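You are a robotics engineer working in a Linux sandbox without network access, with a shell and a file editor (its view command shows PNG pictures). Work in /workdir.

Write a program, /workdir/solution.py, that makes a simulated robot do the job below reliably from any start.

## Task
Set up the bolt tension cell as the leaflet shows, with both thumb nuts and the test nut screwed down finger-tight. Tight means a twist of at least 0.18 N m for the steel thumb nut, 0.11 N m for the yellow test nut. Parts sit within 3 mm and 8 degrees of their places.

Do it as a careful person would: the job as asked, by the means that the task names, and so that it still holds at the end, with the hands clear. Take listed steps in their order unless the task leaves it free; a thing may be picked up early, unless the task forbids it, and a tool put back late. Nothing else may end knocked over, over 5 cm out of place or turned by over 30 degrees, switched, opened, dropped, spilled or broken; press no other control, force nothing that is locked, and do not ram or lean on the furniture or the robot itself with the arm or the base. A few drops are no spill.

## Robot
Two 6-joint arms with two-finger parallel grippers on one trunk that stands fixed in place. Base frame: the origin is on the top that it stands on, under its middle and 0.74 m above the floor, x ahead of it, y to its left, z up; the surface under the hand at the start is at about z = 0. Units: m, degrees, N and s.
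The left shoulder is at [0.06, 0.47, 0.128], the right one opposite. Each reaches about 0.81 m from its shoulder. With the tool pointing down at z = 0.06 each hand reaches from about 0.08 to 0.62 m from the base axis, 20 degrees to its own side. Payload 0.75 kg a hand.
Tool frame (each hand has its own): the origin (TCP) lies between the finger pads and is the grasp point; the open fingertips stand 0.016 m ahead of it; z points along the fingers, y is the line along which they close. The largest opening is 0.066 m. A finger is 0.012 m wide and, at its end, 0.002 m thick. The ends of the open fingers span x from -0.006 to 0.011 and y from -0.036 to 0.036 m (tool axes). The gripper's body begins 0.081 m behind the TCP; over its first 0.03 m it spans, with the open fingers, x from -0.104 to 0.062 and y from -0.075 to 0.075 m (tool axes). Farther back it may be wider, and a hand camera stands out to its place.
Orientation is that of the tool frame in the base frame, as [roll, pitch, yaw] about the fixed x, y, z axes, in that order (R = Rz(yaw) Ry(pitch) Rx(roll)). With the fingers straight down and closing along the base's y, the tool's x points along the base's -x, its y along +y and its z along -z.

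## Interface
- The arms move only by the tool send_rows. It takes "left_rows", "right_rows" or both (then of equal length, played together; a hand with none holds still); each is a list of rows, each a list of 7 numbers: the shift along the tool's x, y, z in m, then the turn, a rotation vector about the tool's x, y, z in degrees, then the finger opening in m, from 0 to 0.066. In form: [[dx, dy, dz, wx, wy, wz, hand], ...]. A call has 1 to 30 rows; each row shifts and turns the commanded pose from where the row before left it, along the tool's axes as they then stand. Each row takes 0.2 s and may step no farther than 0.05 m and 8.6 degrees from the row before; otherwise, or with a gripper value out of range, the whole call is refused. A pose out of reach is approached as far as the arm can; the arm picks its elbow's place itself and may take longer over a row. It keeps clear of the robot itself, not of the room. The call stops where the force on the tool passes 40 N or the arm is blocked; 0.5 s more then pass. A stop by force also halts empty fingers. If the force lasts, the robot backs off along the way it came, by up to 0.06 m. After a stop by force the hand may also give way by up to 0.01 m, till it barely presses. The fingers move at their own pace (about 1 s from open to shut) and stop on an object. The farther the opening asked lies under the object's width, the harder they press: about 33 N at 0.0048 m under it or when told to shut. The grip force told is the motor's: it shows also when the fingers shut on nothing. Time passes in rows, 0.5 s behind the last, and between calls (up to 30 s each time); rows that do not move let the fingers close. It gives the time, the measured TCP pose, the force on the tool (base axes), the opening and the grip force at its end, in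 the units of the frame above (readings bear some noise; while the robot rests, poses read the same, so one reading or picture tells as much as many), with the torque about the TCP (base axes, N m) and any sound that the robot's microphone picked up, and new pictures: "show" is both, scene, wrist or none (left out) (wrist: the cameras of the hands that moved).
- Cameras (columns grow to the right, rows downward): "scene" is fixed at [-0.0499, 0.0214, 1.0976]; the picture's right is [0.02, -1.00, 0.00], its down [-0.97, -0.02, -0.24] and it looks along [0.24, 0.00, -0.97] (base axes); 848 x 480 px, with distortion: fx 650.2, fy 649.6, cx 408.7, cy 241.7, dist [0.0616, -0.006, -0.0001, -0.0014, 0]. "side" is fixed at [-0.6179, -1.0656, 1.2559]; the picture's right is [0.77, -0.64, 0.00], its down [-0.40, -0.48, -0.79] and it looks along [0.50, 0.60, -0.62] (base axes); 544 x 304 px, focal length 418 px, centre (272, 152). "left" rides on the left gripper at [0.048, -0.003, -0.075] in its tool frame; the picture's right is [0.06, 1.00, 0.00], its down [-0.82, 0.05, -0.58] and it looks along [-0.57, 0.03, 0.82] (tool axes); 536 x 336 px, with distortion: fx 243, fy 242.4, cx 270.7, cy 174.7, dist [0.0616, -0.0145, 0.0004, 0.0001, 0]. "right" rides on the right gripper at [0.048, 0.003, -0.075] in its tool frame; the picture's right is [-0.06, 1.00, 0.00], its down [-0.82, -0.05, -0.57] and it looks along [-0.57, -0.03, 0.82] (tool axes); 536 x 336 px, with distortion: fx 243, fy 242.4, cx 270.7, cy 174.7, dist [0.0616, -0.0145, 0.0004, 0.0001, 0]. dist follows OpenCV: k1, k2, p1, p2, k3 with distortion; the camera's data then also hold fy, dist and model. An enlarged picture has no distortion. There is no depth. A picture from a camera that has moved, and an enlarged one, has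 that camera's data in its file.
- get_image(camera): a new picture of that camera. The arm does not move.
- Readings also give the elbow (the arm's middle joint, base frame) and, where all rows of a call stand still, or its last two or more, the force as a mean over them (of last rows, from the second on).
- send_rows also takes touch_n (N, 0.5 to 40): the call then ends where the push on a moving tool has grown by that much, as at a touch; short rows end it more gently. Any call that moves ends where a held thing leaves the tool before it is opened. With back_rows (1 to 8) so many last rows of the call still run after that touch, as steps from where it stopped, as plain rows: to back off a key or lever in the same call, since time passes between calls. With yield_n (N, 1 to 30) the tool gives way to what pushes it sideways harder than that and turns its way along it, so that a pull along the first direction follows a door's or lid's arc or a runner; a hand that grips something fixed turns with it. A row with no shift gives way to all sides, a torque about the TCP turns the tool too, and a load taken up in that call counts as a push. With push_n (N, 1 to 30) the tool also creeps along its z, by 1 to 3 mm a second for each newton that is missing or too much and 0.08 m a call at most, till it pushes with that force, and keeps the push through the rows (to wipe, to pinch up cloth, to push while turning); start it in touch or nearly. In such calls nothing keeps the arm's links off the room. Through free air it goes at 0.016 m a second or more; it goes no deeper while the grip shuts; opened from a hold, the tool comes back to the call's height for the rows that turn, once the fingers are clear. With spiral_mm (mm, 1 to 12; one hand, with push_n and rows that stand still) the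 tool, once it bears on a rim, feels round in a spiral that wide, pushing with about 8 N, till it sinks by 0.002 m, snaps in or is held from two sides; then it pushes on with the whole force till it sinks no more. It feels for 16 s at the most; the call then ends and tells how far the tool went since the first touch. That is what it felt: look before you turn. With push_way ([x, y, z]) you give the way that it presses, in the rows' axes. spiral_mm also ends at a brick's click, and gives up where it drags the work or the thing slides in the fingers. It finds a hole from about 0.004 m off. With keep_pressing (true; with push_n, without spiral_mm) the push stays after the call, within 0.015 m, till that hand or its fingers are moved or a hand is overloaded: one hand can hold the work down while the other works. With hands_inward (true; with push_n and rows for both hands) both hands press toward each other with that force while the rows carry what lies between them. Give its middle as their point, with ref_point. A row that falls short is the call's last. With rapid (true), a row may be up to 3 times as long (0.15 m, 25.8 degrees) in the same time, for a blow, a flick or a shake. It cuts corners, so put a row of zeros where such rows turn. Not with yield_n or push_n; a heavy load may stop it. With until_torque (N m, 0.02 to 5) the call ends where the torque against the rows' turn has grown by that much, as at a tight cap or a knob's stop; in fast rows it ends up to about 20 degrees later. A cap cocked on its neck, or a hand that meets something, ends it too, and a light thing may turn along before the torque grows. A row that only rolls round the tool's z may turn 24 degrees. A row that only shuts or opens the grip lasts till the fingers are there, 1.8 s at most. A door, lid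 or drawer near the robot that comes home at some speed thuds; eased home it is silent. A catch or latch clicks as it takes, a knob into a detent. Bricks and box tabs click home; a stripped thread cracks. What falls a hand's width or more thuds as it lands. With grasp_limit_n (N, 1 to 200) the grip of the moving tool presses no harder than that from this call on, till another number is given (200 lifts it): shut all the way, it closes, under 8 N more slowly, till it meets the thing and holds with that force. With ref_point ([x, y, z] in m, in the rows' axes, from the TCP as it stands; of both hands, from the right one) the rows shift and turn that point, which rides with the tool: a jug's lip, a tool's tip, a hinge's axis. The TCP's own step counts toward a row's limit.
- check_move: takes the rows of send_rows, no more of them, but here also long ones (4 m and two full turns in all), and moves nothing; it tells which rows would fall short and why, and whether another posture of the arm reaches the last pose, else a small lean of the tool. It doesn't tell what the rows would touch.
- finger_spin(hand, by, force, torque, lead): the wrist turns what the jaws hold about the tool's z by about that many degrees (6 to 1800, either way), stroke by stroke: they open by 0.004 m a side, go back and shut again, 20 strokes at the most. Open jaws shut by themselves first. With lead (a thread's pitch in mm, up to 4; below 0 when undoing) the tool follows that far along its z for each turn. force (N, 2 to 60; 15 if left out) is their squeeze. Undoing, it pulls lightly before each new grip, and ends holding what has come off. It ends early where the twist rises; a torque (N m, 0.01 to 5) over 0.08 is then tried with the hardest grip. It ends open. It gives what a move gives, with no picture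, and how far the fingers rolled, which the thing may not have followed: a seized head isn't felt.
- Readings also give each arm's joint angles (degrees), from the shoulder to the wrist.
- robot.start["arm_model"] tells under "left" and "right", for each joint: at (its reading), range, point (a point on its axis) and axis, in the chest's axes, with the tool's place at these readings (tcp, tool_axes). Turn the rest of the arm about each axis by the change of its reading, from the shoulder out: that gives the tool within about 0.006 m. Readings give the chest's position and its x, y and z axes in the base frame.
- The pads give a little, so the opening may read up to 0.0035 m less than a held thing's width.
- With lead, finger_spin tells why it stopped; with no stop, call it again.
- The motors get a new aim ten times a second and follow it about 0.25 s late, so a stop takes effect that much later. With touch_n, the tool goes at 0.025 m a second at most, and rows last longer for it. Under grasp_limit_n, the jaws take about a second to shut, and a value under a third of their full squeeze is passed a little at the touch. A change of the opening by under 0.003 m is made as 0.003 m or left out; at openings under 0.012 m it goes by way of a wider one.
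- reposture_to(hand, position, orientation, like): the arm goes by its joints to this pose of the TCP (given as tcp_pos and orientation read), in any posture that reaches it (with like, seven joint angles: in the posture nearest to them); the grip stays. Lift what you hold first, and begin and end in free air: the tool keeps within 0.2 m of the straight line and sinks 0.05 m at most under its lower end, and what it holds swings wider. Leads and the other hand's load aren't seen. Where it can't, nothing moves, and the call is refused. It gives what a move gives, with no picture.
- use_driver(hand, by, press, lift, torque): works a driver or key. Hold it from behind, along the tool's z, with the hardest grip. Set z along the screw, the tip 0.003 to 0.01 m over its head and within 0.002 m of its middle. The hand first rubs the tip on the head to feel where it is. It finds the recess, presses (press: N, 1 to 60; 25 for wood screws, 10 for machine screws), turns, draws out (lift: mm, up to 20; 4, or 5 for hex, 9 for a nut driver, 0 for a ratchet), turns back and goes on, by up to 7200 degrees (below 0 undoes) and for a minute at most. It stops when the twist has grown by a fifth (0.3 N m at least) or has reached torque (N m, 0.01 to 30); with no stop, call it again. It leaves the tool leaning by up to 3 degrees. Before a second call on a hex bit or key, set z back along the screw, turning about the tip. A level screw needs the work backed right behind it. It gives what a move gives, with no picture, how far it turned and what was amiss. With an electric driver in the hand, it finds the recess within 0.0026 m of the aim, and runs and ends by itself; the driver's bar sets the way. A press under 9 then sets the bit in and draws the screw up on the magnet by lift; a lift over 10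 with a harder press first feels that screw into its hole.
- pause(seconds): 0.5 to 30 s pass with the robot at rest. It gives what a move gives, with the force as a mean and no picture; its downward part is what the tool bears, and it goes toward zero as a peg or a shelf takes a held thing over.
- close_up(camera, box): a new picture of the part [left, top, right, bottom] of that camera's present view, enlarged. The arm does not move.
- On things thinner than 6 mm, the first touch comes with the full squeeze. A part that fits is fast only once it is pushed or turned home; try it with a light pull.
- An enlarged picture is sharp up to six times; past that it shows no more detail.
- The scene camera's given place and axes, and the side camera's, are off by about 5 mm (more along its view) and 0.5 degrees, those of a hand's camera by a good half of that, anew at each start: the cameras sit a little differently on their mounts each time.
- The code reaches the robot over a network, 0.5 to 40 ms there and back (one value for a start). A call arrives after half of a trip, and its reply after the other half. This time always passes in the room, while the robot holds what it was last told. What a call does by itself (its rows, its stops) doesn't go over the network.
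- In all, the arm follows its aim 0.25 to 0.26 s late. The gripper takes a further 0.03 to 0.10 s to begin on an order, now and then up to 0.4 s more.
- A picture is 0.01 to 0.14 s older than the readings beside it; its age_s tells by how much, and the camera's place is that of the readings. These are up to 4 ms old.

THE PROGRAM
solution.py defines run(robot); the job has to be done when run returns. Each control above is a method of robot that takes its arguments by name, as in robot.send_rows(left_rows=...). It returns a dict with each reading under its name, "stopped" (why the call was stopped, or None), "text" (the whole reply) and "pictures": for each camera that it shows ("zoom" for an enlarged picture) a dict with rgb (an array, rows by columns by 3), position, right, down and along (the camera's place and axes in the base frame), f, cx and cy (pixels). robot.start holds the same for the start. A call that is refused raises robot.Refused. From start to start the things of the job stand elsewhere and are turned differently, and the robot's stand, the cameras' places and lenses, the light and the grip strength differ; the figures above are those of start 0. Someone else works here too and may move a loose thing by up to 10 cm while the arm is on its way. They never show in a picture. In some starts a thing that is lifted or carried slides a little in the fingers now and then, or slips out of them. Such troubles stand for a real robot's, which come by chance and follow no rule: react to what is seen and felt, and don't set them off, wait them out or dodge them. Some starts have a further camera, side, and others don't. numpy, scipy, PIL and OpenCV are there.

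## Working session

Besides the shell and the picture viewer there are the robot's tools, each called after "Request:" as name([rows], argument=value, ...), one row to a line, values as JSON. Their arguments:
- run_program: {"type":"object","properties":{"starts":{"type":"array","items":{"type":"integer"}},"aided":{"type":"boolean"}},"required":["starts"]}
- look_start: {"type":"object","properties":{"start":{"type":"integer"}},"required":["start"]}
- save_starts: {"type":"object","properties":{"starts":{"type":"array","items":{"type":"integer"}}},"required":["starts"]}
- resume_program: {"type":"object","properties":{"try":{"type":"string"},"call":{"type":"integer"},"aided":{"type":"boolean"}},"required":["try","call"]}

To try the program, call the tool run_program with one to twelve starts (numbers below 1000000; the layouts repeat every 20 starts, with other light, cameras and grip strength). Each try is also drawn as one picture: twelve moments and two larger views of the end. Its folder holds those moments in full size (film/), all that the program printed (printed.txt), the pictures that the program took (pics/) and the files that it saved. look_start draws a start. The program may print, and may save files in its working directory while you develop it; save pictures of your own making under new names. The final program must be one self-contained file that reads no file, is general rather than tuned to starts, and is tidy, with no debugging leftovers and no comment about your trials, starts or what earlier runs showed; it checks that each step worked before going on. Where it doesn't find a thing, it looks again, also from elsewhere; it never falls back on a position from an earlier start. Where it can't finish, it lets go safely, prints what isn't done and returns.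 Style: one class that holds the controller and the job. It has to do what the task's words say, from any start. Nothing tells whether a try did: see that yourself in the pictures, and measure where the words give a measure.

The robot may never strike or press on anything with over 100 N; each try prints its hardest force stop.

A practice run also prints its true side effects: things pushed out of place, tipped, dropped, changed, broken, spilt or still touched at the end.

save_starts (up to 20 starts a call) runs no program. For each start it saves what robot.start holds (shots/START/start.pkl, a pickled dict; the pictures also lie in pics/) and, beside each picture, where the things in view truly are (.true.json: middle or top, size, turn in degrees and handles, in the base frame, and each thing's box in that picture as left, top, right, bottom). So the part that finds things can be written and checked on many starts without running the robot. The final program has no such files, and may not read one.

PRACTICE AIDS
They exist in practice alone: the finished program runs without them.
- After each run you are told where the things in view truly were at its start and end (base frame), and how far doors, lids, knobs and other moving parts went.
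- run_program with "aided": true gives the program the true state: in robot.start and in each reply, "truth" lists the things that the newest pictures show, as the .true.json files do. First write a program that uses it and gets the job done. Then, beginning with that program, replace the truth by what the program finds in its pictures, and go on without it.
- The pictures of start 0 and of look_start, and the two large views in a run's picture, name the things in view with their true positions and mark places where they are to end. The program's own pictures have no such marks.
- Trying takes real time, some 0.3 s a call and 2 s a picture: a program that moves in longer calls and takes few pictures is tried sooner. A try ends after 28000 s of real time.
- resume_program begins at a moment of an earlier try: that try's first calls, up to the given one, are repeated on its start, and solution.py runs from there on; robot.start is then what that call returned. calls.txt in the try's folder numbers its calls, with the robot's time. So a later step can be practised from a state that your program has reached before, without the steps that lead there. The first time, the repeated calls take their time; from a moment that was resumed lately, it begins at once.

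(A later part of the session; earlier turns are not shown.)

View /workdir/tmp/a.png

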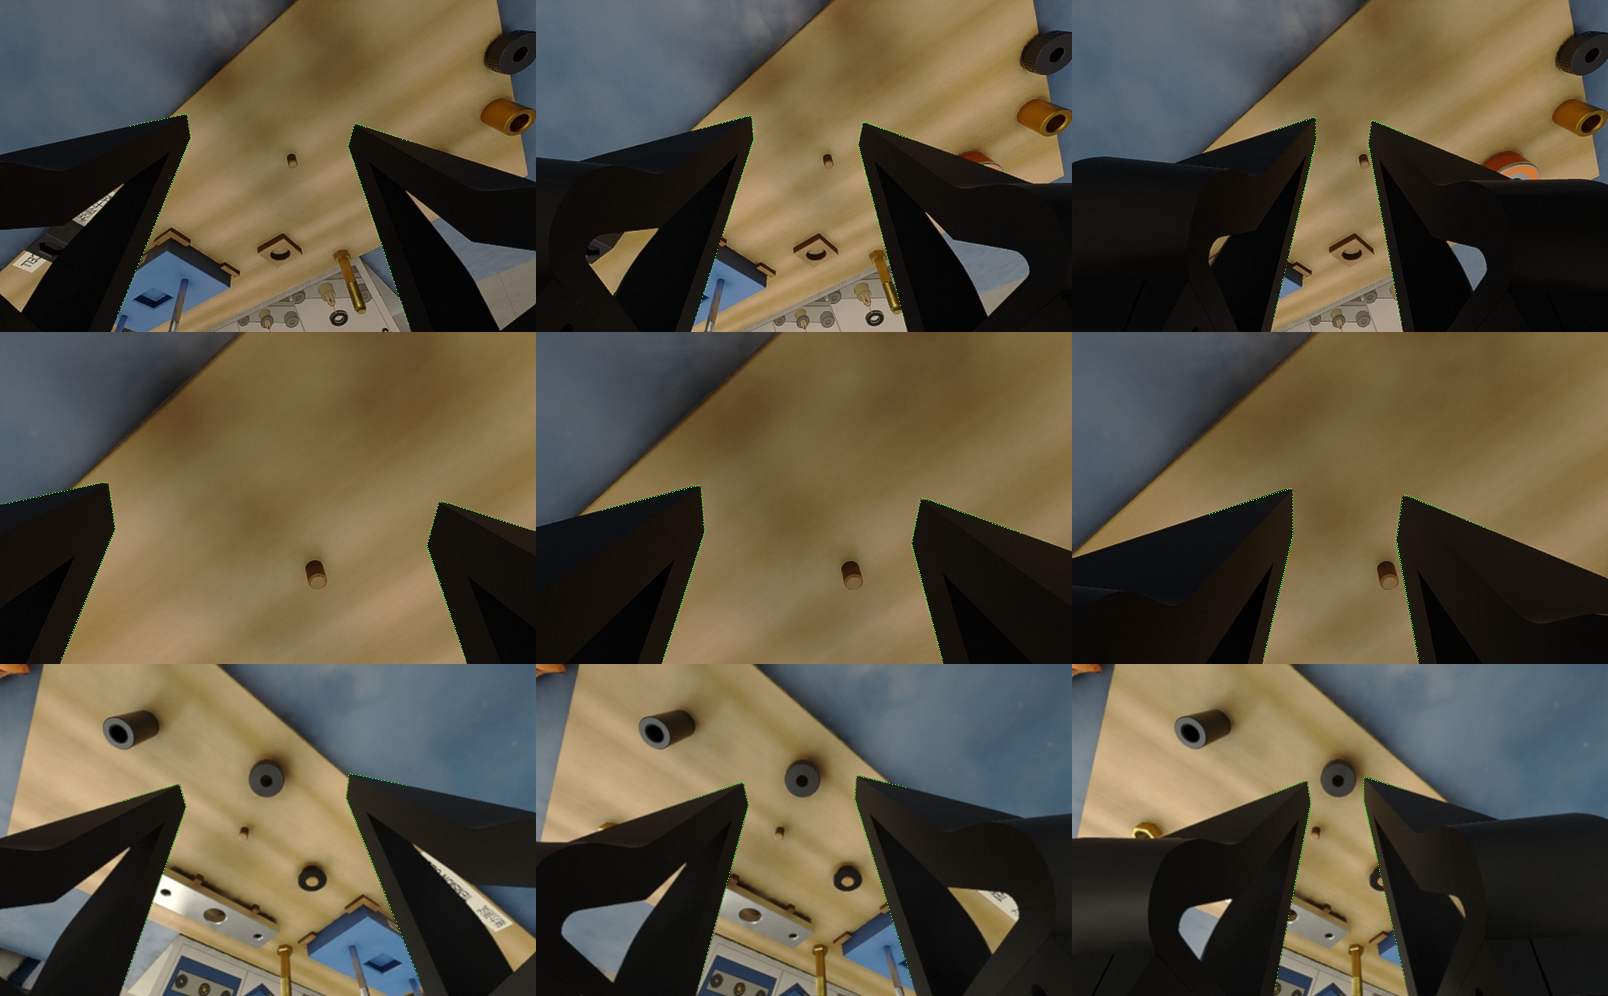

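```bash
cd /workdir && ls && wc -l src/*.py dev/*.py && cat py && nproc && free -g
```

```text
dev
pics
py
runs
shots
solution.py
src
start0
tmp
  344 src/core.py
   40 src/shapes.py
   68 dev/basic.py
   46 dev/calfit.py
   48 dev/dims.py
   27 dev/dv.py
   18 dev/fing.py
   42 dev/fing2.py
   54 dev/regress.py
  687 total
#!/bin/bash
rm -f /workdir/tmp/a.png
cd /workdir; PYTHONPATH=/workdir/dev:/workdir/src:$PYTHONPATH OMP_NUM_THREADS=1 OPENBLAS_NUM_THREADS=1 exec python3 "$@"
2
               total        used        free      shared  buff/cache   available
Mem:               3           0           3           0           0           3
Swap:              0           0           0
```

```bash
cd /workdir && cat src/core.py src/shapes.py
```

```text
from types import SimpleNamespace as Record

import cv2
import numpy as np
from scipy.spatial.transform import Rotation

DEG = np.pi / 180
X, Y, Z = np.eye(3)


# ------------------------------------------------------------------ poses

def turn(vector):
    return cv2.Rodrigues(np.asarray(vector, float))[0]


def turn_vector(R):
    return Rotation.from_matrix(R).as_rotvec()


def frame(R=None, p=(0, 0, 0)):
    T = np.eye(4)
    T[:3, :3] = np.eye(3) if R is None else R
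    T[:3, 3] = p
    return T


def shift(x=0.0, y=0.0, z=0.0):
    return frame(p=(x, y, z))


def spin(axis, degrees):
    return frame(turn(axis * degrees * DEG))


def inverse(T):
    return frame(T[:3, :3].T, -T[:3, :3].T @ T[:3, 3])


def apply(T, points):
    return np.asarray(points, float) @ T[:3, :3].T + T[:3, 3]


def nudge(twist, pivot):
    """The motion that shifts by twist[:3] and turns by twist[3:] about the pivot."""
    R = turn(twist[3:])
    return frame(R, pivot + twist[:3] - R @ pivot)


def difference(A, B):
    """The twist, about B's origin, that takes B to A."""
    return np.r_[A[:3, 3] - B[:3, 3], turn_vector(A[:3, :3] @ B[:3, :3].T)]


def unit(v):
    return v / np.linalg.norm(v, axis=-1, keepdims=True)


def spread(x=0.0, y=0.0, z=0.0, rx=0.0, ry=0.0, rz=0.0, axes=None):
    """Columns of the twists by which a pose may be off (mm and degrees)."""
    sizes = np.array([x, y, z, rx * DEG, ry * DEG, rz * DEG])
    L = np.diag(sizes)[:, sizes > 0]
    return L if axes is None else np.kron(np.eye(2), axes[:3, :3]) @ L


# ------------------------------------------------------------------ shapes

def shape(*pieces):
    """Joins pieces: edges to be seen in pictures and solids that hide them."""
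    return Record(**{k: [e for p in pieces for e in p.get(k, [])]
                     for k in ('lines', 'circles', 'walls', 'solids')})


def circles(*rings, at=(0, 0)):
    return {'circles': [(np.array([*at, z]), r) for r, z in rings]}


def wall(r, z0, z1, at=(0, 0)):
    return {'walls': [(np.array(at, float), r, z0, z1)]}


def rectangle(a, b):
    return np.array([[a, b], [-a, b], [-a, -b], [a, -b]]) / 2


def hexagon(across):
    angles = (np.arange(6) * 60 + 30) * DEG
    return across / np.sqrt(3) * np.c_[np.cos(angles), np.sin(angles)]


def loop(polygon, *heights):
    return {'lines': [(np.r_[a, z], np.r_[b, z]) for z in heights
                      for a, b in zip(polygon, np.roll(polygon, -1, 0))]}


def posts(polygon, z0, z1):
    return {'lines': [(np.r_[a, z0], np.r_[a, z1]) for a in polygon]}


def solid(z0, z1, outer, *holes):
    """A slab between two heights; outlines are convex polygons or (radius, x, y)."""
    return {'solids': [(z0, z1, outer, holes)]}


def crossing(outline, origin, rays, t0, t1, grow):
    """Clips the ray intervals to an outline that is grown by a margin."""
    o, d = origin[:, :2], rays[:, :2]
    if isinstance(outline, tuple):
        o = o - outline[1:]
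        a = (d * d).sum(1) + 1e-12
        middle = -(o * d).sum(1) / a
        half = np.sqrt(np.maximum(middle ** 2 - ((o * o).sum(1) - (outline[0] + grow) ** 2) / a, 0))
        return np.maximum(t0, middle - half), np.minimum(t1, middle + half)
    normals = unit((np.roll(outline, -1, 0) - outline) @ [[0, -1], [1, 0]])
    rate = d @ normals.T + 1e-12
    t = ((outline * normals).sum(1) + grow - o @ normals.T) / rate
    return (np.maximum(t0, np.where(rate < 0, t, -np.inf).max(1)),
            np.minimum(t1, np.where(rate > 0, t, np.inf).min(1)))


def hidden(body, points, eye, margin=0.12):
    """Which points a body hides from the eye."""
    back = inverse(body.T)
    origin = apply(back, points)
    rays = apply(back, eye) - origin
    length = np.linalg.norm(rays, axis=1)
    rays /= length[:, None]
    inside = np.zeros(len(points))
    for z0, z1, outer, holes in body.shape.solids:
        ends = (np.array([[z0 + margin], [z1 - margin]]) - origin[:, 2]) / (rays[:, 2] + 1e-12)
        t0, t1 = crossing(outer, origin, rays, np.maximum(ends.min(0), 0), np.minimum(ends.max(0), length), -margin)
        inside += np.maximum(t1 - t0, 0)
        for hole in holes:
            h0, h1 = crossing(hole, origin, rays, t0, t1, margin)
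            inside -= np.maximum(h1 - h0, 0)
    return inside > 0.02


def outline_points(body, view, spacing):
    """Points and tangents, in the body's frame, along its edges about `spacing` pixels apart."""
    eye = apply(inverse(body.T), view.T[:3, 3])
    lines = list(body.shape.lines)
    for at, r, z0, z1 in body.shape.walls:
        way = eye[:2] - at
        far = np.linalg.norm(way)
        if far > 1.2 * r:
            for side in (-1, 1):
                angle = np.arctan2(way[1], way[0]) + side * np.arccos(r / far)
                foot = at + r * np.array([np.cos(angle), np.sin(angle)])
                lines.append((np.r_[foot, z0], np.r_[foot, z1]))
    points, tangents = [], []
    for a, b in lines:
        way = unit(b - a)
        nearest = a + way * np.clip((eye - a) @ way, 0, np.linalg.norm(b - a)) - eye
        seen = np.linalg.norm(np.cross(b - a, unit(nearest))) * view.f / np.linalg.norm(nearest)
        n = int(np.clip(seen / spacing, 1, 300))
        points.append(a + (np.arange(n)[:, None] + 0.5) / n * (b - a))
        tangents.append(np.tile(way, (n, 1)))
    for centre, r in body.shape.circles:
        n = int(np.clip(6 * r * view.f / np.linalg.norm(centre - eye) / spacing, 10, 160))
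        angles = np.arange(n) * 2 * np.pi / n
        points.append(centre + r * np.c_[np.cos(angles), np.sin(angles), np.zeros(n)])
        tangents.append(np.c_[-np.sin(angles), np.cos(angles), np.zeros(n)])
    groups = np.repeat(np.arange(len(points)), [len(p) for p in points])
    return np.vstack(points), np.vstack(tangents), groups


# ------------------------------------------------------------------ pictures

def make_view(picture):
    """A picture without distortion, with its camera's given pose in mm."""
    axes = np.array([picture['right'], picture['down'], picture['along']], float).T
    u, _, vt = np.linalg.svd(axes)
    rgb = np.ascontiguousarray(picture['rgb'])
    centre = np.array([picture['cx'], picture['cy']], float) - 0.5
    if picture.get('dist') is not None:
        K = np.array([[picture['f'], 0, centre[0]], [0, picture.get('fy', picture['f']), centre[1]], [0, 0, 1]])
        square = K.copy()
        square[1, 1] = picture['f']
        rgb = cv2.undistort(rgb, K, np.asarray(picture['dist'], float), None, square)
    return Record(rgb=rgb, f=float(picture['f']), centre=centre, size=np.array(rgb.shape[1::-1]),
                  T=frame(u @ vt, 1000 * np.asarray(picture['position'], float)), mask=None, cache={})


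def project(view, points):
    local = apply(inverse(view.T), points)
    return local[..., :2] / np.maximum(local[..., 2:], 1e-3) * view.f + view.centre


def back_project(view, pixels, height):
    """Where the rays through these pixels meet a level plane."""
    pixels = np.asarray(pixels, float)
    rays = np.concatenate([(pixels - view.centre) / view.f, np.ones_like(pixels[..., :1])], -1) @ view.T[:3, :3].T
    return view.T[:3, 3] + rays * (height - view.T[2, 3]) / rays[..., 2:]


def smoothed(view, sigma):
    if sigma not in view.cache:
        tone = 16 * np.sqrt(view.rgb.astype(np.float32) + 6)
        view.cache[sigma] = cv2.GaussianBlur(tone, (0, 0), sigma)
    return view.cache[sigma]


def edge_field(view, sigma):
    """Per pixel, the edge direction as a doubled angle, near length 1 on clear edges."""
    if ('field', sigma) not in view.cache:
        image = smoothed(view, sigma)
        gx, gy = (cv2.Sobel(image, cv2.CV_32F, dx, 1 - dx, ksize=1) / 2 for dx in (1, 0))
        xx, yy, xy = (gx * gx).sum(2), (gy * gy).sum(2), (gx * gy).sum(2)
        floor = max((5.0 / sigma) ** 2, 6 * np.median((xx + yy)[::4, ::4]))
        view.cache['field', sigma] = np.dstack([xx - yy, 2 * xy]) / (xx + yy + floor)[..., None]
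    return view.cache['field', sigma]


def lookup(image, pixels):
    pixels = np.asarray(pixels, np.float32)
    return cv2.remap(image, pixels[..., 0], pixels[..., 1], cv2.INTER_LINEAR, borderMode=cv2.BORDER_REPLICATE)


def visible_edges(view, body, others=(), spacing=3.0, border=3):
    """The points of a body's edges that the view shows, with their pixels and image normals."""
    local, tangents, groups = outline_points(body, view, spacing)
    points = apply(body.T, local)
    pixels = project(view, points)
    along = project(view, points + 0.05 * tangents @ body.T[:3, :3].T) - pixels
    depth = (points - view.T[:3, 3]) @ view.T[:3, 2]
    keep = (depth > 20) & (pixels > border).all(1) & (pixels < view.size - 1 - border).all(1)
    keep &= np.linalg.norm(along, axis=1) * depth > 0.005 * view.f
    if view.mask is not None and keep.any():
        keep[keep] = ~view.mask(points[keep], pixels[keep], view.T)
    for other in [body] + [o for o in others if o is not body]:
        if keep.any():
            keep[keep] = ~hidden(other, points[keep], view.T[:3, 3])
    return Record(body=body, view=view, local=local[keep], pixels=pixels[keep], groups=groups[keep],
                  normals=unit(along[keep] @ [[0, 1], [-1, 0]]))


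def doubled(normals):
    return np.c_[normals[:, 0] ** 2 - normals[:, 1] ** 2, 2 * normals[:, 0] * normals[:, 1]]


def support(edges, sigma=1.0):
    """Per edge point, how clearly the picture has an edge of that direction there (up to 1)."""
    if not len(edges.pixels):
        return np.zeros(0)
    return (lookup(edge_field(edges.view, sigma), edges.pixels[None])[0] * doubled(edges.normals)).sum(1)


def best_shifts(view, pixels, normals, reach, sigma, count=1):
    """The image shifts, within reach, at which edge points find the most support: (score, shift)."""
    field = edge_field(view, sigma)
    reach = int(reach)
    low = np.floor(pixels.min(0)).astype(int) - 1
    size = np.ceil(pixels.max(0)).astype(int) + 2 - low
    template = np.zeros((size[1], size[0], 2), np.float32)
    column, row = (np.rint(pixels).astype(int) - low).T
    np.add.at(template, (row, column), doubled(normals) / len(pixels))
    corner = np.float32([[1, 0, reach - low[0]], [0, 1, reach - low[1]]])
    patch = cv2.warpAffine(field, corner, tuple(int(s) for s in size + 2 * reach), flags=cv2.INTER_NEAREST)
    scores = cv2.matchTemplate(patch, template, cv2.TM_CCORR)
    found = []
    for _ in range(count):
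        _, score, _, at = cv2.minMaxLoc(scores)
        found.append((score, np.array(at, float) - reach))
        cv2.circle(scores, at, int(3 * sigma + 1), -1, -1)
    return found


def edge_candidates(edges, reach, sigma):
    """Along each normal, the offsets and strengths of the picture's edges."""
    step = max(0.5, sigma / 2)
    offsets = np.arange(-np.ceil(reach / step) - 2, np.ceil(reach / step) + 3) * step
    pixels = edges.pixels[:, None] + offsets[:, None] * edges.normals[:, None]
    side = edges.normals[:, None] @ [[0, 1], [-1, 0]] * sigma
    image = smoothed(edges.view, sigma)
    before, middle, after = (lookup(image, pixels + k * side) for k in (-1, 0, 1))
    profile = (before + middle + after) / 3
    across = np.linalg.norm(profile[:, 2:] - profile[:, :-2], axis=2) / (2 * step)
    lengthwise = np.linalg.norm(after - before, axis=2)[:, 2:-2] / (2 * sigma)
    a, b, c = across[:, :-2], across[:, 1:-1], across[:, 2:]
    places = offsets[2:-2] + step * np.clip(0.5 * (a - c) / np.minimum(a - 2 * b + c, -1e-6), -0.5, 0.5)
    clear = np.maximum(b - 1.5 * lengthwise, 0) * sigma
    strength = np.where((b >= a) & (b > c), clear ** 2 / (clear ** 2 + 16) * (1 + clear / 20), 0)
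    best = np.argsort(-strength, axis=1)[:, :5]
    return np.take_along_axis(places, best, 1), np.take_along_axis(strength, best, 1)


def fit(views, bodies, camera=None, windows=(6, 3, 1.5, 0.8), others=(), spacing=3.0):
    """Fits poses to the pictures' edges, from wide search windows (pixels) to narrow ones.

    Bodies with a `free` spread move, and so does the views' one camera if `camera` has one;
    each is drawn towards its `prior` pose. Returns the covariance of each one's twist.
    """
    movers = [b for b in [camera] + list(bodies) if b is not None and b.free is not None]
    starts = np.cumsum([0] + [m.free.shape[1] for m in movers])
    spans = {id(m): slice(a, b) for m, a, b in zip(movers, starts, starts[1:])}
    mounts = [inverse(camera.T) @ v.T for v in views] if camera else None
    information = np.eye(starts[-1])
    for window in windows:
        sigma = 0.8 if window < 2 else 1.2 if window < 5 else 2.0
        found = [visible_edges(v, b, [*bodies, *others], spacing) for v in views for b in bodies]
        found = [e for e in found if len(e.pixels)]
        for e in found:
            e.places, e.strength = edge_candidates(e, 2.5 * window, sigma)
            e.share = 1 / np.sqrt(1 + np.bincount(e.groups)[e.groups] / 12)
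        for width in window * np.array([1.0, 0.8, 0.65, 0.5]):
            information = np.eye(starts[-1])
            pull = np.concatenate([np.linalg.pinv(m.free) @ difference(m.prior, m.T) for m in movers])
            for e in found:
                points = apply(e.body.T, e.local)
                local = apply(inverse(e.view.T), points)
                flat = local[:, :2] / local[:, 2:]
                moved = ((flat * e.view.f + e.view.centre - e.pixels) * e.normals).sum(1)
                misses = e.places - moved[:, None]
                belief = e.strength * np.exp(-0.5 * (misses / width) ** 2)
                total = belief.sum(1)
                miss = (belief * misses).sum(1) / (total + 1e-9)
                weight = e.share * total / (total + 0.2) / (width + 0.3) ** 2
                slope = np.c_[e.normals, -(e.normals * flat).sum(1)] * e.view.f / local[:, 2:] @ e.view.T[:3, :3].T
                J = np.zeros((len(points), starts[-1]))
                for mover, sign in ((e.body, 1), (camera, -1)):
                    if id(mover) in spans:
                        J[:, spans[id(mover)]] = sign * np.c_[slope, np.cross(points - mover.T[:3, 3], slope)] @ mover.free
                information += J.T @ (J * weight[:, None])
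                pull += J.T @ (weight * miss)
            step = np.linalg.solve(information, pull)
            for m in movers:
                m.T = nudge(m.free @ step[spans[id(m)]], m.T[:3, 3]) @ m.T
            if camera:
                for view, mount in zip(views, mounts):
                    view.T = camera.T @ mount
    covariance = np.linalg.inv(information)
    for m in movers:
        m.covariance = m.free @ covariance[spans[id(m)], spans[id(m)]] @ m.free.T


def body_of(form, T, free=None, prior=None):
    return Record(shape=form, T=T.copy(), free=free, prior=T.copy() if prior is None else prior.copy())


def agreement(views, bodies, others=()):
    """The mean support of the bodies' edges and the number of points it rests on."""
    values = np.concatenate([support(visible_edges(v, b, [*bodies, *others])) for v in views for b in bodies])
    return (float(values.mean()) if len(values) else 0.0), len(values)
from core import *

# Every part has its origin in its middle and its z along its bore or shank.


def tube(outer, bore, height, bevel, bore_bevel):
    h = height / 2
    return shape(circles(*[(r, s * z) for s in (-1, 1) for r, z in
                           ((outer - bevel, h), (outer, h - bevel), (bore + bore_bevel, h), (bore, h - bore_bevel))]),
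                 wall(outer, bevel - h, h - bevel),
                 solid(-h, h, (outer - bevel, 0, 0), (bore + bore_bevel, 0, 0)),
                 solid(max(bevel, bore_bevel) - h, h - max(bevel, bore_bevel), (outer, 0, 0), (bore, 0, 0)))


def join(form, *pieces):
    return shape(vars(form), *pieces)


BOARD_TOP, BASE_TOP, STUD_TOP, STUD = 12.0, 32.0, 89.0, 55.0
SHAPES = {
    'board': shape(loop(rectangle(800, 260), 12), solid(0, 12, rectangle(800, 260))),
    'base': shape(loop(rectangle(160, 90), BASE_TOP), loop(rectangle(39, 31), BASE_TOP),
                  solid(12, BASE_TOP, rectangle(160, 90), rectangle(37, 29)),
                  *[p for x in (-STUD, STUD) for p in (
                      circles((3, STUD_TOP), at=(x, 0)), wall(4, BASE_TOP, STUD_TOP - 1, at=(x, 0)),
                      solid(BASE_TOP, STUD_TOP - 1, (4, x, 0)))]),
    'holder': shape(loop(rectangle(36, 28), -12, 12), posts(rectangle(36, 28), -12, 12), loop(hexagon(21), 12), loop(hexagon(19), 6),
                    solid(-12, 6, rectangle(36, 28)), solid(6, 12, rectangle(36, 28), hexagon(19)),),
    'bolt': shape(loop(hexagon(18), -33.75, -26.25), posts(hexagon(18), -33.75, -26.25), solid(-33.75, -26.25, hexagon(18)),
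                  circles((4.2, 33.75), (6, 31.75), (6, -26.25)), wall(6, -26.25, 31.75), solid(-26.25, 31.75, (6, 0, 0))),
    'ring': join(tube(21.5, 6.5, 22, 1.0, 0.8), circles((12.5, 11), (19, 11))),
    'sleeve': tube(9, 4.5, 37, 0.6, 0.8),
    'plate': shape(loop(rectangle(140, 40), -5, 5), posts(rectangle(140, 40), -5, 5),
                   circles((12.5, 5), (12, -5)), *[circles((5.5, 5), (4.8, -5), at=(x, 0)) for x in (-STUD, STUD)],
                   solid(-5, 5, rectangle(140, 40), (12, 0, 0), (4.8, STUD, 0), (4.8, -STUD, 0))),
    'thumb nut': shape(circles((12.7, 7.5), (12.7, -7.5), (4.5, 7.5), (4.5, -7.5)), wall(12.8, -7.5, 7.5), solid(-7.5, 7.5, (12.7, 0, 0), (4.5, 0, 0))),
    'bush': tube(11, 6.5, 24, 0.6, 0.8),
    'washer': tube(13.5, 6.5, 4, 0.5, 0.6),
    'test nut': shape(loop(hexagon(18), -5.4, 5.4), posts(hexagon(18), -5.4, 5.4), circles((7, 5.4), (7, -5.4)), solid(-5.4, 5.4, hexagon(18), (7, 0, 0))),
}
```

```bash
cd /workdir && cat dev/basic.py dev/dv.py dev/calfit.py dev/regress.py
```

```text
import numpy as np, cv2, pickle, time
from scipy.spatial.transform import Rotation as Ro
def T_(R,p):
    T=np.eye(4); T[:3,:3]=R; T[:3,3]=p; return T
def rot(v): return Ro.from_rotvec(v).as_matrix()
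def rlog(R): return Ro.from_matrix(R).as_rotvec()
def down(yaw=0,pitch=0,roll=0):
    return rot([0,0,np.radians(yaw)])@rot([0,np.radians(pitch),0])@rot([np.radians(roll),0,0])@np.diag([-1.,1,-1])
def pose(r,h): return T_(Ro.from_euler('xyz',r[h+'_orientation'],degrees=True).as_matrix(),r[h+'_tcp_pos'])
class Bot:
    def __init__(s,robot):
        s.r=robot; s.last=robot.start; s.log=[dict(tag='start',reply=robot.start)]
        s.cmd={h:pose(robot.start,h) for h in('left','right')}
        s.open={h:0.066 for h in s.cmd}
    def rows(s,h,T,step=0.04,turn=7,n=None):
        A=s.cmd[h]; w=rlog(A[:3,:3].T@T[:3,:3]); d=T[:3,3]-A[:3,3]
        n=n or max(1,int(np.ceil(max(np.linalg.norm(d)/step,np.degrees(np.linalg.norm(w))/turn))))
        return [[*map(float,(A[:3,:3]@rot(w*i/n)).T@d/n),*map(float,np.degrees(w/n)),s.open[h]] for i in range(n)]
    def go(s,h,T,tag='',step=0.04,turn=7,n=None,**k):
        rows=s.rows(h,T,step,turn,n)
        while rows:
            r=s.r.send_rows(**{h+'_rows':rows[:30]},**(k if len(rows)<=30 else {})); rows=rows[30:]
        s.cmd[h]=T.copy(); s.last=r
        s.log.append(dict(tag=tag,hand=h,cmd=T.copy(),reply=r))
        if r['stopped']: print('STOP',tag,r['stopped'])
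        return r
    def zoom(s,cam,box,tag=''):
        r=s.r.close_up(camera=cam,box=[float(b) for b in box]); s.log.append(dict(tag=tag,cam=cam,box=box,reply=r)); return r['pictures']['zoom']
    def image(s,cam,tag=''):
        r=s.r.get_image(camera=cam); s.log.append(dict(tag=tag,cam=cam,reply=r)); return r['pictures'][cam]
    def save(s): pickle.dump(s.log,open('log.pkl','wb'))
def project(p,X):
    R=np.array([p['right'],p['down'],p['along']]); c=(np.atleast_2d(X)-p['position'])@R.T
    x=c[:,:2]/c[:,2:]
    if 'dist' in p:
        r2=(x**2).sum(1,keepdims=True); x=x*(1+p['dist'][0]*r2+p['dist'][1]*r2**2)
    return x*p['f']+[p['cx'],p['cy']]
def Rz(a): c,s=np.cos(a),np.sin(a); return np.array([[c,-s,0],[s,c,0],[0,0,1.]])
def Ry(a): c,s=np.cos(a),np.sin(a); return np.array([[c,0,s],[0,1.,0],[-s,0,c]])
SH={'left':np.array([.06,.47,.128]),'right':np.array([.06,-.47,.128])}
SG={'left':np.array([-1,1,1,-1,1,-1.]),'right':np.ones(6)}
def frames(h,q):
    R1=Rz(q[0]);R2=R1@Ry(q[1]);E=SH[h]+R2@[.0595,0,.3];R3=R2@Ry(q[2]);W=E+R3[:,2]*.3
    R4=R3@Rz(q[3]);R5=R4@Ry(q[4]);R6=R5@Rz(q[5])
    return T_(R6,W+R6[:,2]*.2),[SH[h],SH[h],E,W,W,W],[R1[:,2],R2[:,1],R3[:,1],R4[:,2],R5[:,1],R6[:,2]]
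def fk(h,q): return frames(h,q)[0]
def jac(h,q):
    T,P,A=frames(h,q); return np.array([np.r_[np.cross(a,T[:3,3]-p),a] for p,a in zip(P,A)]).T
def ik(h,T):
    w=T[:3,3]-T[:3,2]*.2-SH[h]; q1=np.arctan2(w[1],w[0]); r=np.hypot(w[0],w[1]); L=np.hypot(.0595,.3); b=np.arctan2(.0595,.3)
    c=(w@w-L*L-.09)/(2*L*.3)
    if abs(c)>1: return None
    g=np.arccos(c); q2=np.arctan2(r,w[2])-np.arctan2(.3*np.sin(g),L+.3*c)-b; q3=g+b
    M=(Rz(q1)@Ry(q2+q3)).T@T[:3,:3]
    return np.array([q1,q2,q3,np.arctan2(M[1,2],M[0,2]),np.arccos(M[2,2]),np.arctan2(M[2,1],-M[2,0])])
def reach(h,T):
    q=ik(h,T)
    return q is not None and np.degrees(q[2])>25 and np.degrees(q[2])<165 and np.degrees(q[4])<122 and abs(np.degrees(q[5]))<170 and -100<np.degrees(q[1])<67
def qread(r,h): return np.radians(np.array(r[h+'_joint angles'])[[0,1,3,4,5,6]])*SG[h]
def rep(b,h,T,tag=''):
    r=b.r.reposture_to(hand=h,position=[float(v) for v in T[:3,3]],orientation=[float(v) for v in Ro.from_matrix(T[:3,:3]).as_euler('xyz',degrees=True)])
    b.cmd[h]=T.copy(); b.last=r; b.log.append(dict(tag=tag,hand=h,cmd=T.copy(),reply=r)); return r
def extra(r): return [l for l in r['text'].split('\n') if not any(l.startswith(k) for k in('left_','right_','time','chest','truth','left joints','right joints'))]
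def mont(ims,cols,path='/workdir/tmp/a.png',size=None,rgb=True):
    w,h=size or ims[0].shape[1::-1]
    ims=[cv2.resize(np.ascontiguousarray(i[:,:,::-1] if rgb else i),(w,h),interpolation=cv2.INTER_AREA if i.shape[1]>w else cv2.INTER_CUBIC) for i in ims]
    ims+=[ims[0]*0]*(-len(ims)%cols)
    cv2.imwrite(path,np.vstack([np.hstack(ims[k:k+cols]) for k in range(0,len(ims),cols)]))
from core import *
from shapes import *
import basic as B, pickle
from basic import mont
np.set_printoptions(precision=2,suppress=True,linewidth=200)
NAMES={'bolt head holder':'holder','yellow test bolt':'bolt','load cell ring':'ring','cell spacer sleeve':'sleeve','bearing plate':'plate','brass bolt bush':'bush','hardened washer':'washer','steel thumb nut':'thumb nut','yellow test nut':'test nut','tension cell base':'base','tension cell work board':'board'}
def true_bodies(tr):
    out=[]
    for t in tr:
        if t['name'] not in NAMES: continue
        n=NAMES[t['name']]; p=np.array(t['centre'])*1000
        if n in('base','board'): p[2]=0
        elif not t['tilt'] and p[2]>14: p[2]={'bolt':45.75,'sleeve':30.5,'thumb nut':19.5,'test nut':17.4}.get(n,p[2])
        b=body_of(SHAPES[n],frame(turn(Z*t['yaw']*DEG),p)); b.name=n; out.append(b)
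    return out
def draw(view,bodies,others=(),k=1,crop=None,col=(0,255,0),spacing=3):
    im=view.rgb; o=np.zeros(2)
    if crop is not None:
        c,r=crop; o=np.rint(np.array(c)-r).astype(int)
        im=cv2.warpAffine(im,np.float32([[1,0,-o[0]],[0,1,-o[1]]]),(int(2*r),int(2*r)))
    im=cv2.resize(im,None,fx=k,fy=k,interpolation=cv2.INTER_CUBIC)
    for b in bodies:
        e=visible_edges(view,b,[*bodies,*others],spacing)
        for p,s in zip(e.pixels,support(e)):
            q=np.rint((p-o+0.5)*k-0.5).astype(int)
            if 0<=q[0]<im.shape[1] and 0<=q[1]<im.shape[0]: im[q[1],q[0]]=col if s>0.3 else (255,0,0)
    return im
from dv import *
import sys,time
def scene_bodies(L):
    bs=true_bodies(L[0]['reply']['truth'])
    sc=[e for e in L if e.get('cam')=='scene']
    V=[make_view(list(e['reply']['pictures'].values())[0]) for e in sc]
    cam=body_of(None,V[0].T,spread(6,6,10,.6,.6,.6))
    for b in bs:
        if b.name not in('base','board','plate','washer'): b.free=spread(.3,.3,0,0,0,.3)
    fit(V[:1],bs,cam,(8,6,4,2,1))
    for v in V: v.T=V[0].T
    fit(V,bs,cam,(6,4,3,2,1.5,1))
    for b in bs: b.free=None
    return bs
def locate(v,bs,T0,sp,reach,rolls):
    best=None
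    for roll in rolls:
        v.T=T0@spin(Z,roll)
        es=[visible_edges(v,b,bs,4) for b in bs]
        px=np.vstack([e.pixels for e in es]); nn=np.vstack([e.normals for e in es])
        for sc,s in best_shifts(v,px,nn,reach,2.0,2):
            v.T=T0@spin(Z,roll)@frame(turn(np.array([s[1],-s[0],0])/v.f))
            cam=body_of(None,v.T,sp,T0)
            fit([v],bs,cam,(8,5,3),spacing=6)
            a=agreement([v],bs)[0]
            if best is None or a>best[0]: best=(a,cam)
    cam=best[1]; v.T=cam.T
    fit([v],bs,cam,(3,2,1.2,.8))
    return cam,agreement([v],bs)
if __name__=='__main__':
  for run in sys.argv[1:]:
    L=pickle.load(open(f'runs/{run}/log.pkl','rb'))
    bs=scene_bodies(L); out=[]
    for h in('left','right'):
        idx=[i for i,e in enumerate(L) if e['tag']=='cal' and e['cam']==h]
        V=[make_view(L[i]['reply']['pictures']['zoom']) for i in idx]
        m=np.percentile([v.rgb.max(2) for v in V],85,axis=0)<75
        m=cv2.dilate(m.astype(np.uint8),np.ones((7,7)))>0
        corr=np.eye(4)
        for n,(i,v) in enumerate(zip(idx,V)):
            v.mask=lambda P,px,T:m[px[:,1].astype(int),px[:,0].astype(int)]
            G=v.T.copy()
            cam,a=locate(v,bs,G,spread(10,10,10,4,4,4),40,(-4,0,4))
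            out.append(dict(h=h,i=i,G=G,T=cam.T,cov=cam.covariance,a=a,P=B.pose(L[i-1]['reply'],h),cmd=L[i-1]['cmd']))
            if n%4==0: print(run,h,n,difference(cam.T,G)*[1,1,1,57.3,57.3,57.3],np.sqrt(np.diag(cam.covariance))*[1,1,1,57,57,57],np.round(a,2),flush=True)
    pickle.dump(out,open(f'tmp/cal_{run}.pkl','wb'))
from dv import *
from scipy.optimize import least_squares
def load(run,h):
    D=[d for d in pickle.load(open(f'tmp/cal_006_start{run}.pkl','rb')) if d['h']==h and d['a'][0]>0.7]
    Ms=[]
    for d in D:
        P=d['P'].copy(); P[:3,3]*=1000; Ms.append(inverse(P)@d['G'])
    M=frame(Rotation.from_matrix([m[:3,:3] for m in Ms]).mean().as_matrix(),np.mean([m[:3,3] for m in Ms],0))
    prev=None
    for d in D:
        P=d['G']@inverse(M); Pm=P.copy(); Pm[:3,3]/=1000
        d['q']=B.ik(h,Pm); d['tool']=P
        d['dir']=np.sign(d['q']-prev) if prev is not None else np.zeros(6); prev=d['q']
        d['e']=B.ik(h,d['cmd'])-d['q']
    return D,M
def design(d,h,M,parts):
    T,Pj,Aj=B.frames(h,d['q']); c=d['G'][:3,3]; Pj=np.array(Pj)*1000; Aj=np.array(Aj); tcp=T[:3,3]*1000
    J=np.array([np.r_[np.cross(a,c-p),a] for p,a in zip(Pj,Aj)]).T
    R=T[:3,:3]; cols={}
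    def rotc(a,p): return np.r_[np.cross(a,c-p),a]
    cols['mount']=np.c_[np.kron(np.eye(2),R)]*[1,1,1,DEG,DEG,DEG]
    cols['off']=J*DEG
    lever=lambda j,p: np.cross(p-Pj[j],[0,0,-1.])@Aj[j]/300
    cols['sagW']=np.array([J[:,j]*lever(j,Pj[3]) for j in(1,2)]).T*DEG
    cols['sagE']=np.array([J[:,1]*lever(1,Pj[2])]).T*DEG
    cols['sagT']=np.array([J[:,j]*lever(j,tcp) for j in(3,4)]).T*DEG
    cols['dir']=J*d['dir']*DEG
    cols['e']=J*d['e']
    cols['base']=np.c_[np.eye(6)[:,:3],np.array([rotc(a,Pj[0]) for a in(X,Y)]).T*DEG]
    cols['gain']=J*(d['q']-np.radians([0,10,80,0,90,0]))*DEG
    cols['sin']=np.c_[J*np.sin(d['q']),J*np.cos(d['q'])]*DEG
    cols['sin2']=np.c_[J*np.sin(2*d['q']),J*np.cos(2*d['q'])]*DEG
    cols['len']=np.array([np.r_[unit(Pj[2]-Pj[1]),0,0,0],np.r_[unit(Pj[3]-Pj[2]),0,0,0]]).T
    cols['tcp']=np.c_[np.eye(6)[:,:3],np.array([rotc(a,tcp) for a in(X,Y,Z)]).T*DEG]
    cols['tool']=np.array([rotc(a,tcp) for a in R.T]).T*DEG
    return np.hstack([cols[p] for p in parts])
def reg(run,h,parts,show=False,lam=5):
    D,M=load(run,h); A=[];b=[];W=[]
    for d in D:
        A.append(design(d,h,M,parts)); b.append(difference(d['T'],d['G']))
        W.append(np.linalg.inv(np.linalg.cholesky(d['cov']+np.diag([.15,.15,.15,.03*DEG,.03*DEG,.03*DEG])**2)))
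    A,b,W=map(np.array,(A,b,W)); w=np.ones(len(A))
    for it in range(5):
        AA=((W@A)*w[:,None,None]).reshape(-1,A.shape[2]); bb=((W@b[...,None])[...,0]*w[:,None]).ravel()
        x=np.linalg.solve(AA.T@AA+np.eye(A.shape[2])/lam**2,AA.T@bb); r=b-A@x
        chi=np.linalg.norm((W@r[...,None])[...,0],axis=1); w=1/np.sqrt(1+(chi/np.median(chi)/2)**2)
    rt=np.array([ri[:3]+np.cross(ri[3:],d['tool'][:3,3]-d['G'][:3,3]) for ri,d in zip(r,D)])
    print(run,h,parts if show else '',len(D),'chi %.1f'%np.median(chi),'tcp',1.48*np.median(abs(rt),0),'rot',1.48*np.median(abs(r[:,3:]),0)/DEG)
    if show: print('    ',x)
    return D,r,x
if __name__=='__main__':
  for parts in (['mount','off'],['mount','off','sagW','sagE','sagT'],['mount','off','sagW','sagE','sagT','dir'],['mount','off','sagW','sagE','sagT','e'],['mount','off','base','len','sagW','sagE','sagT'],['mount','off','sin'],['mount','off','sin','sin2','base','len','dir','tcp']):
    print(parts)
    for run,h in(('3','left'),('3','right'),('12','right'),('17','left')): reg(run,h,parts)
```

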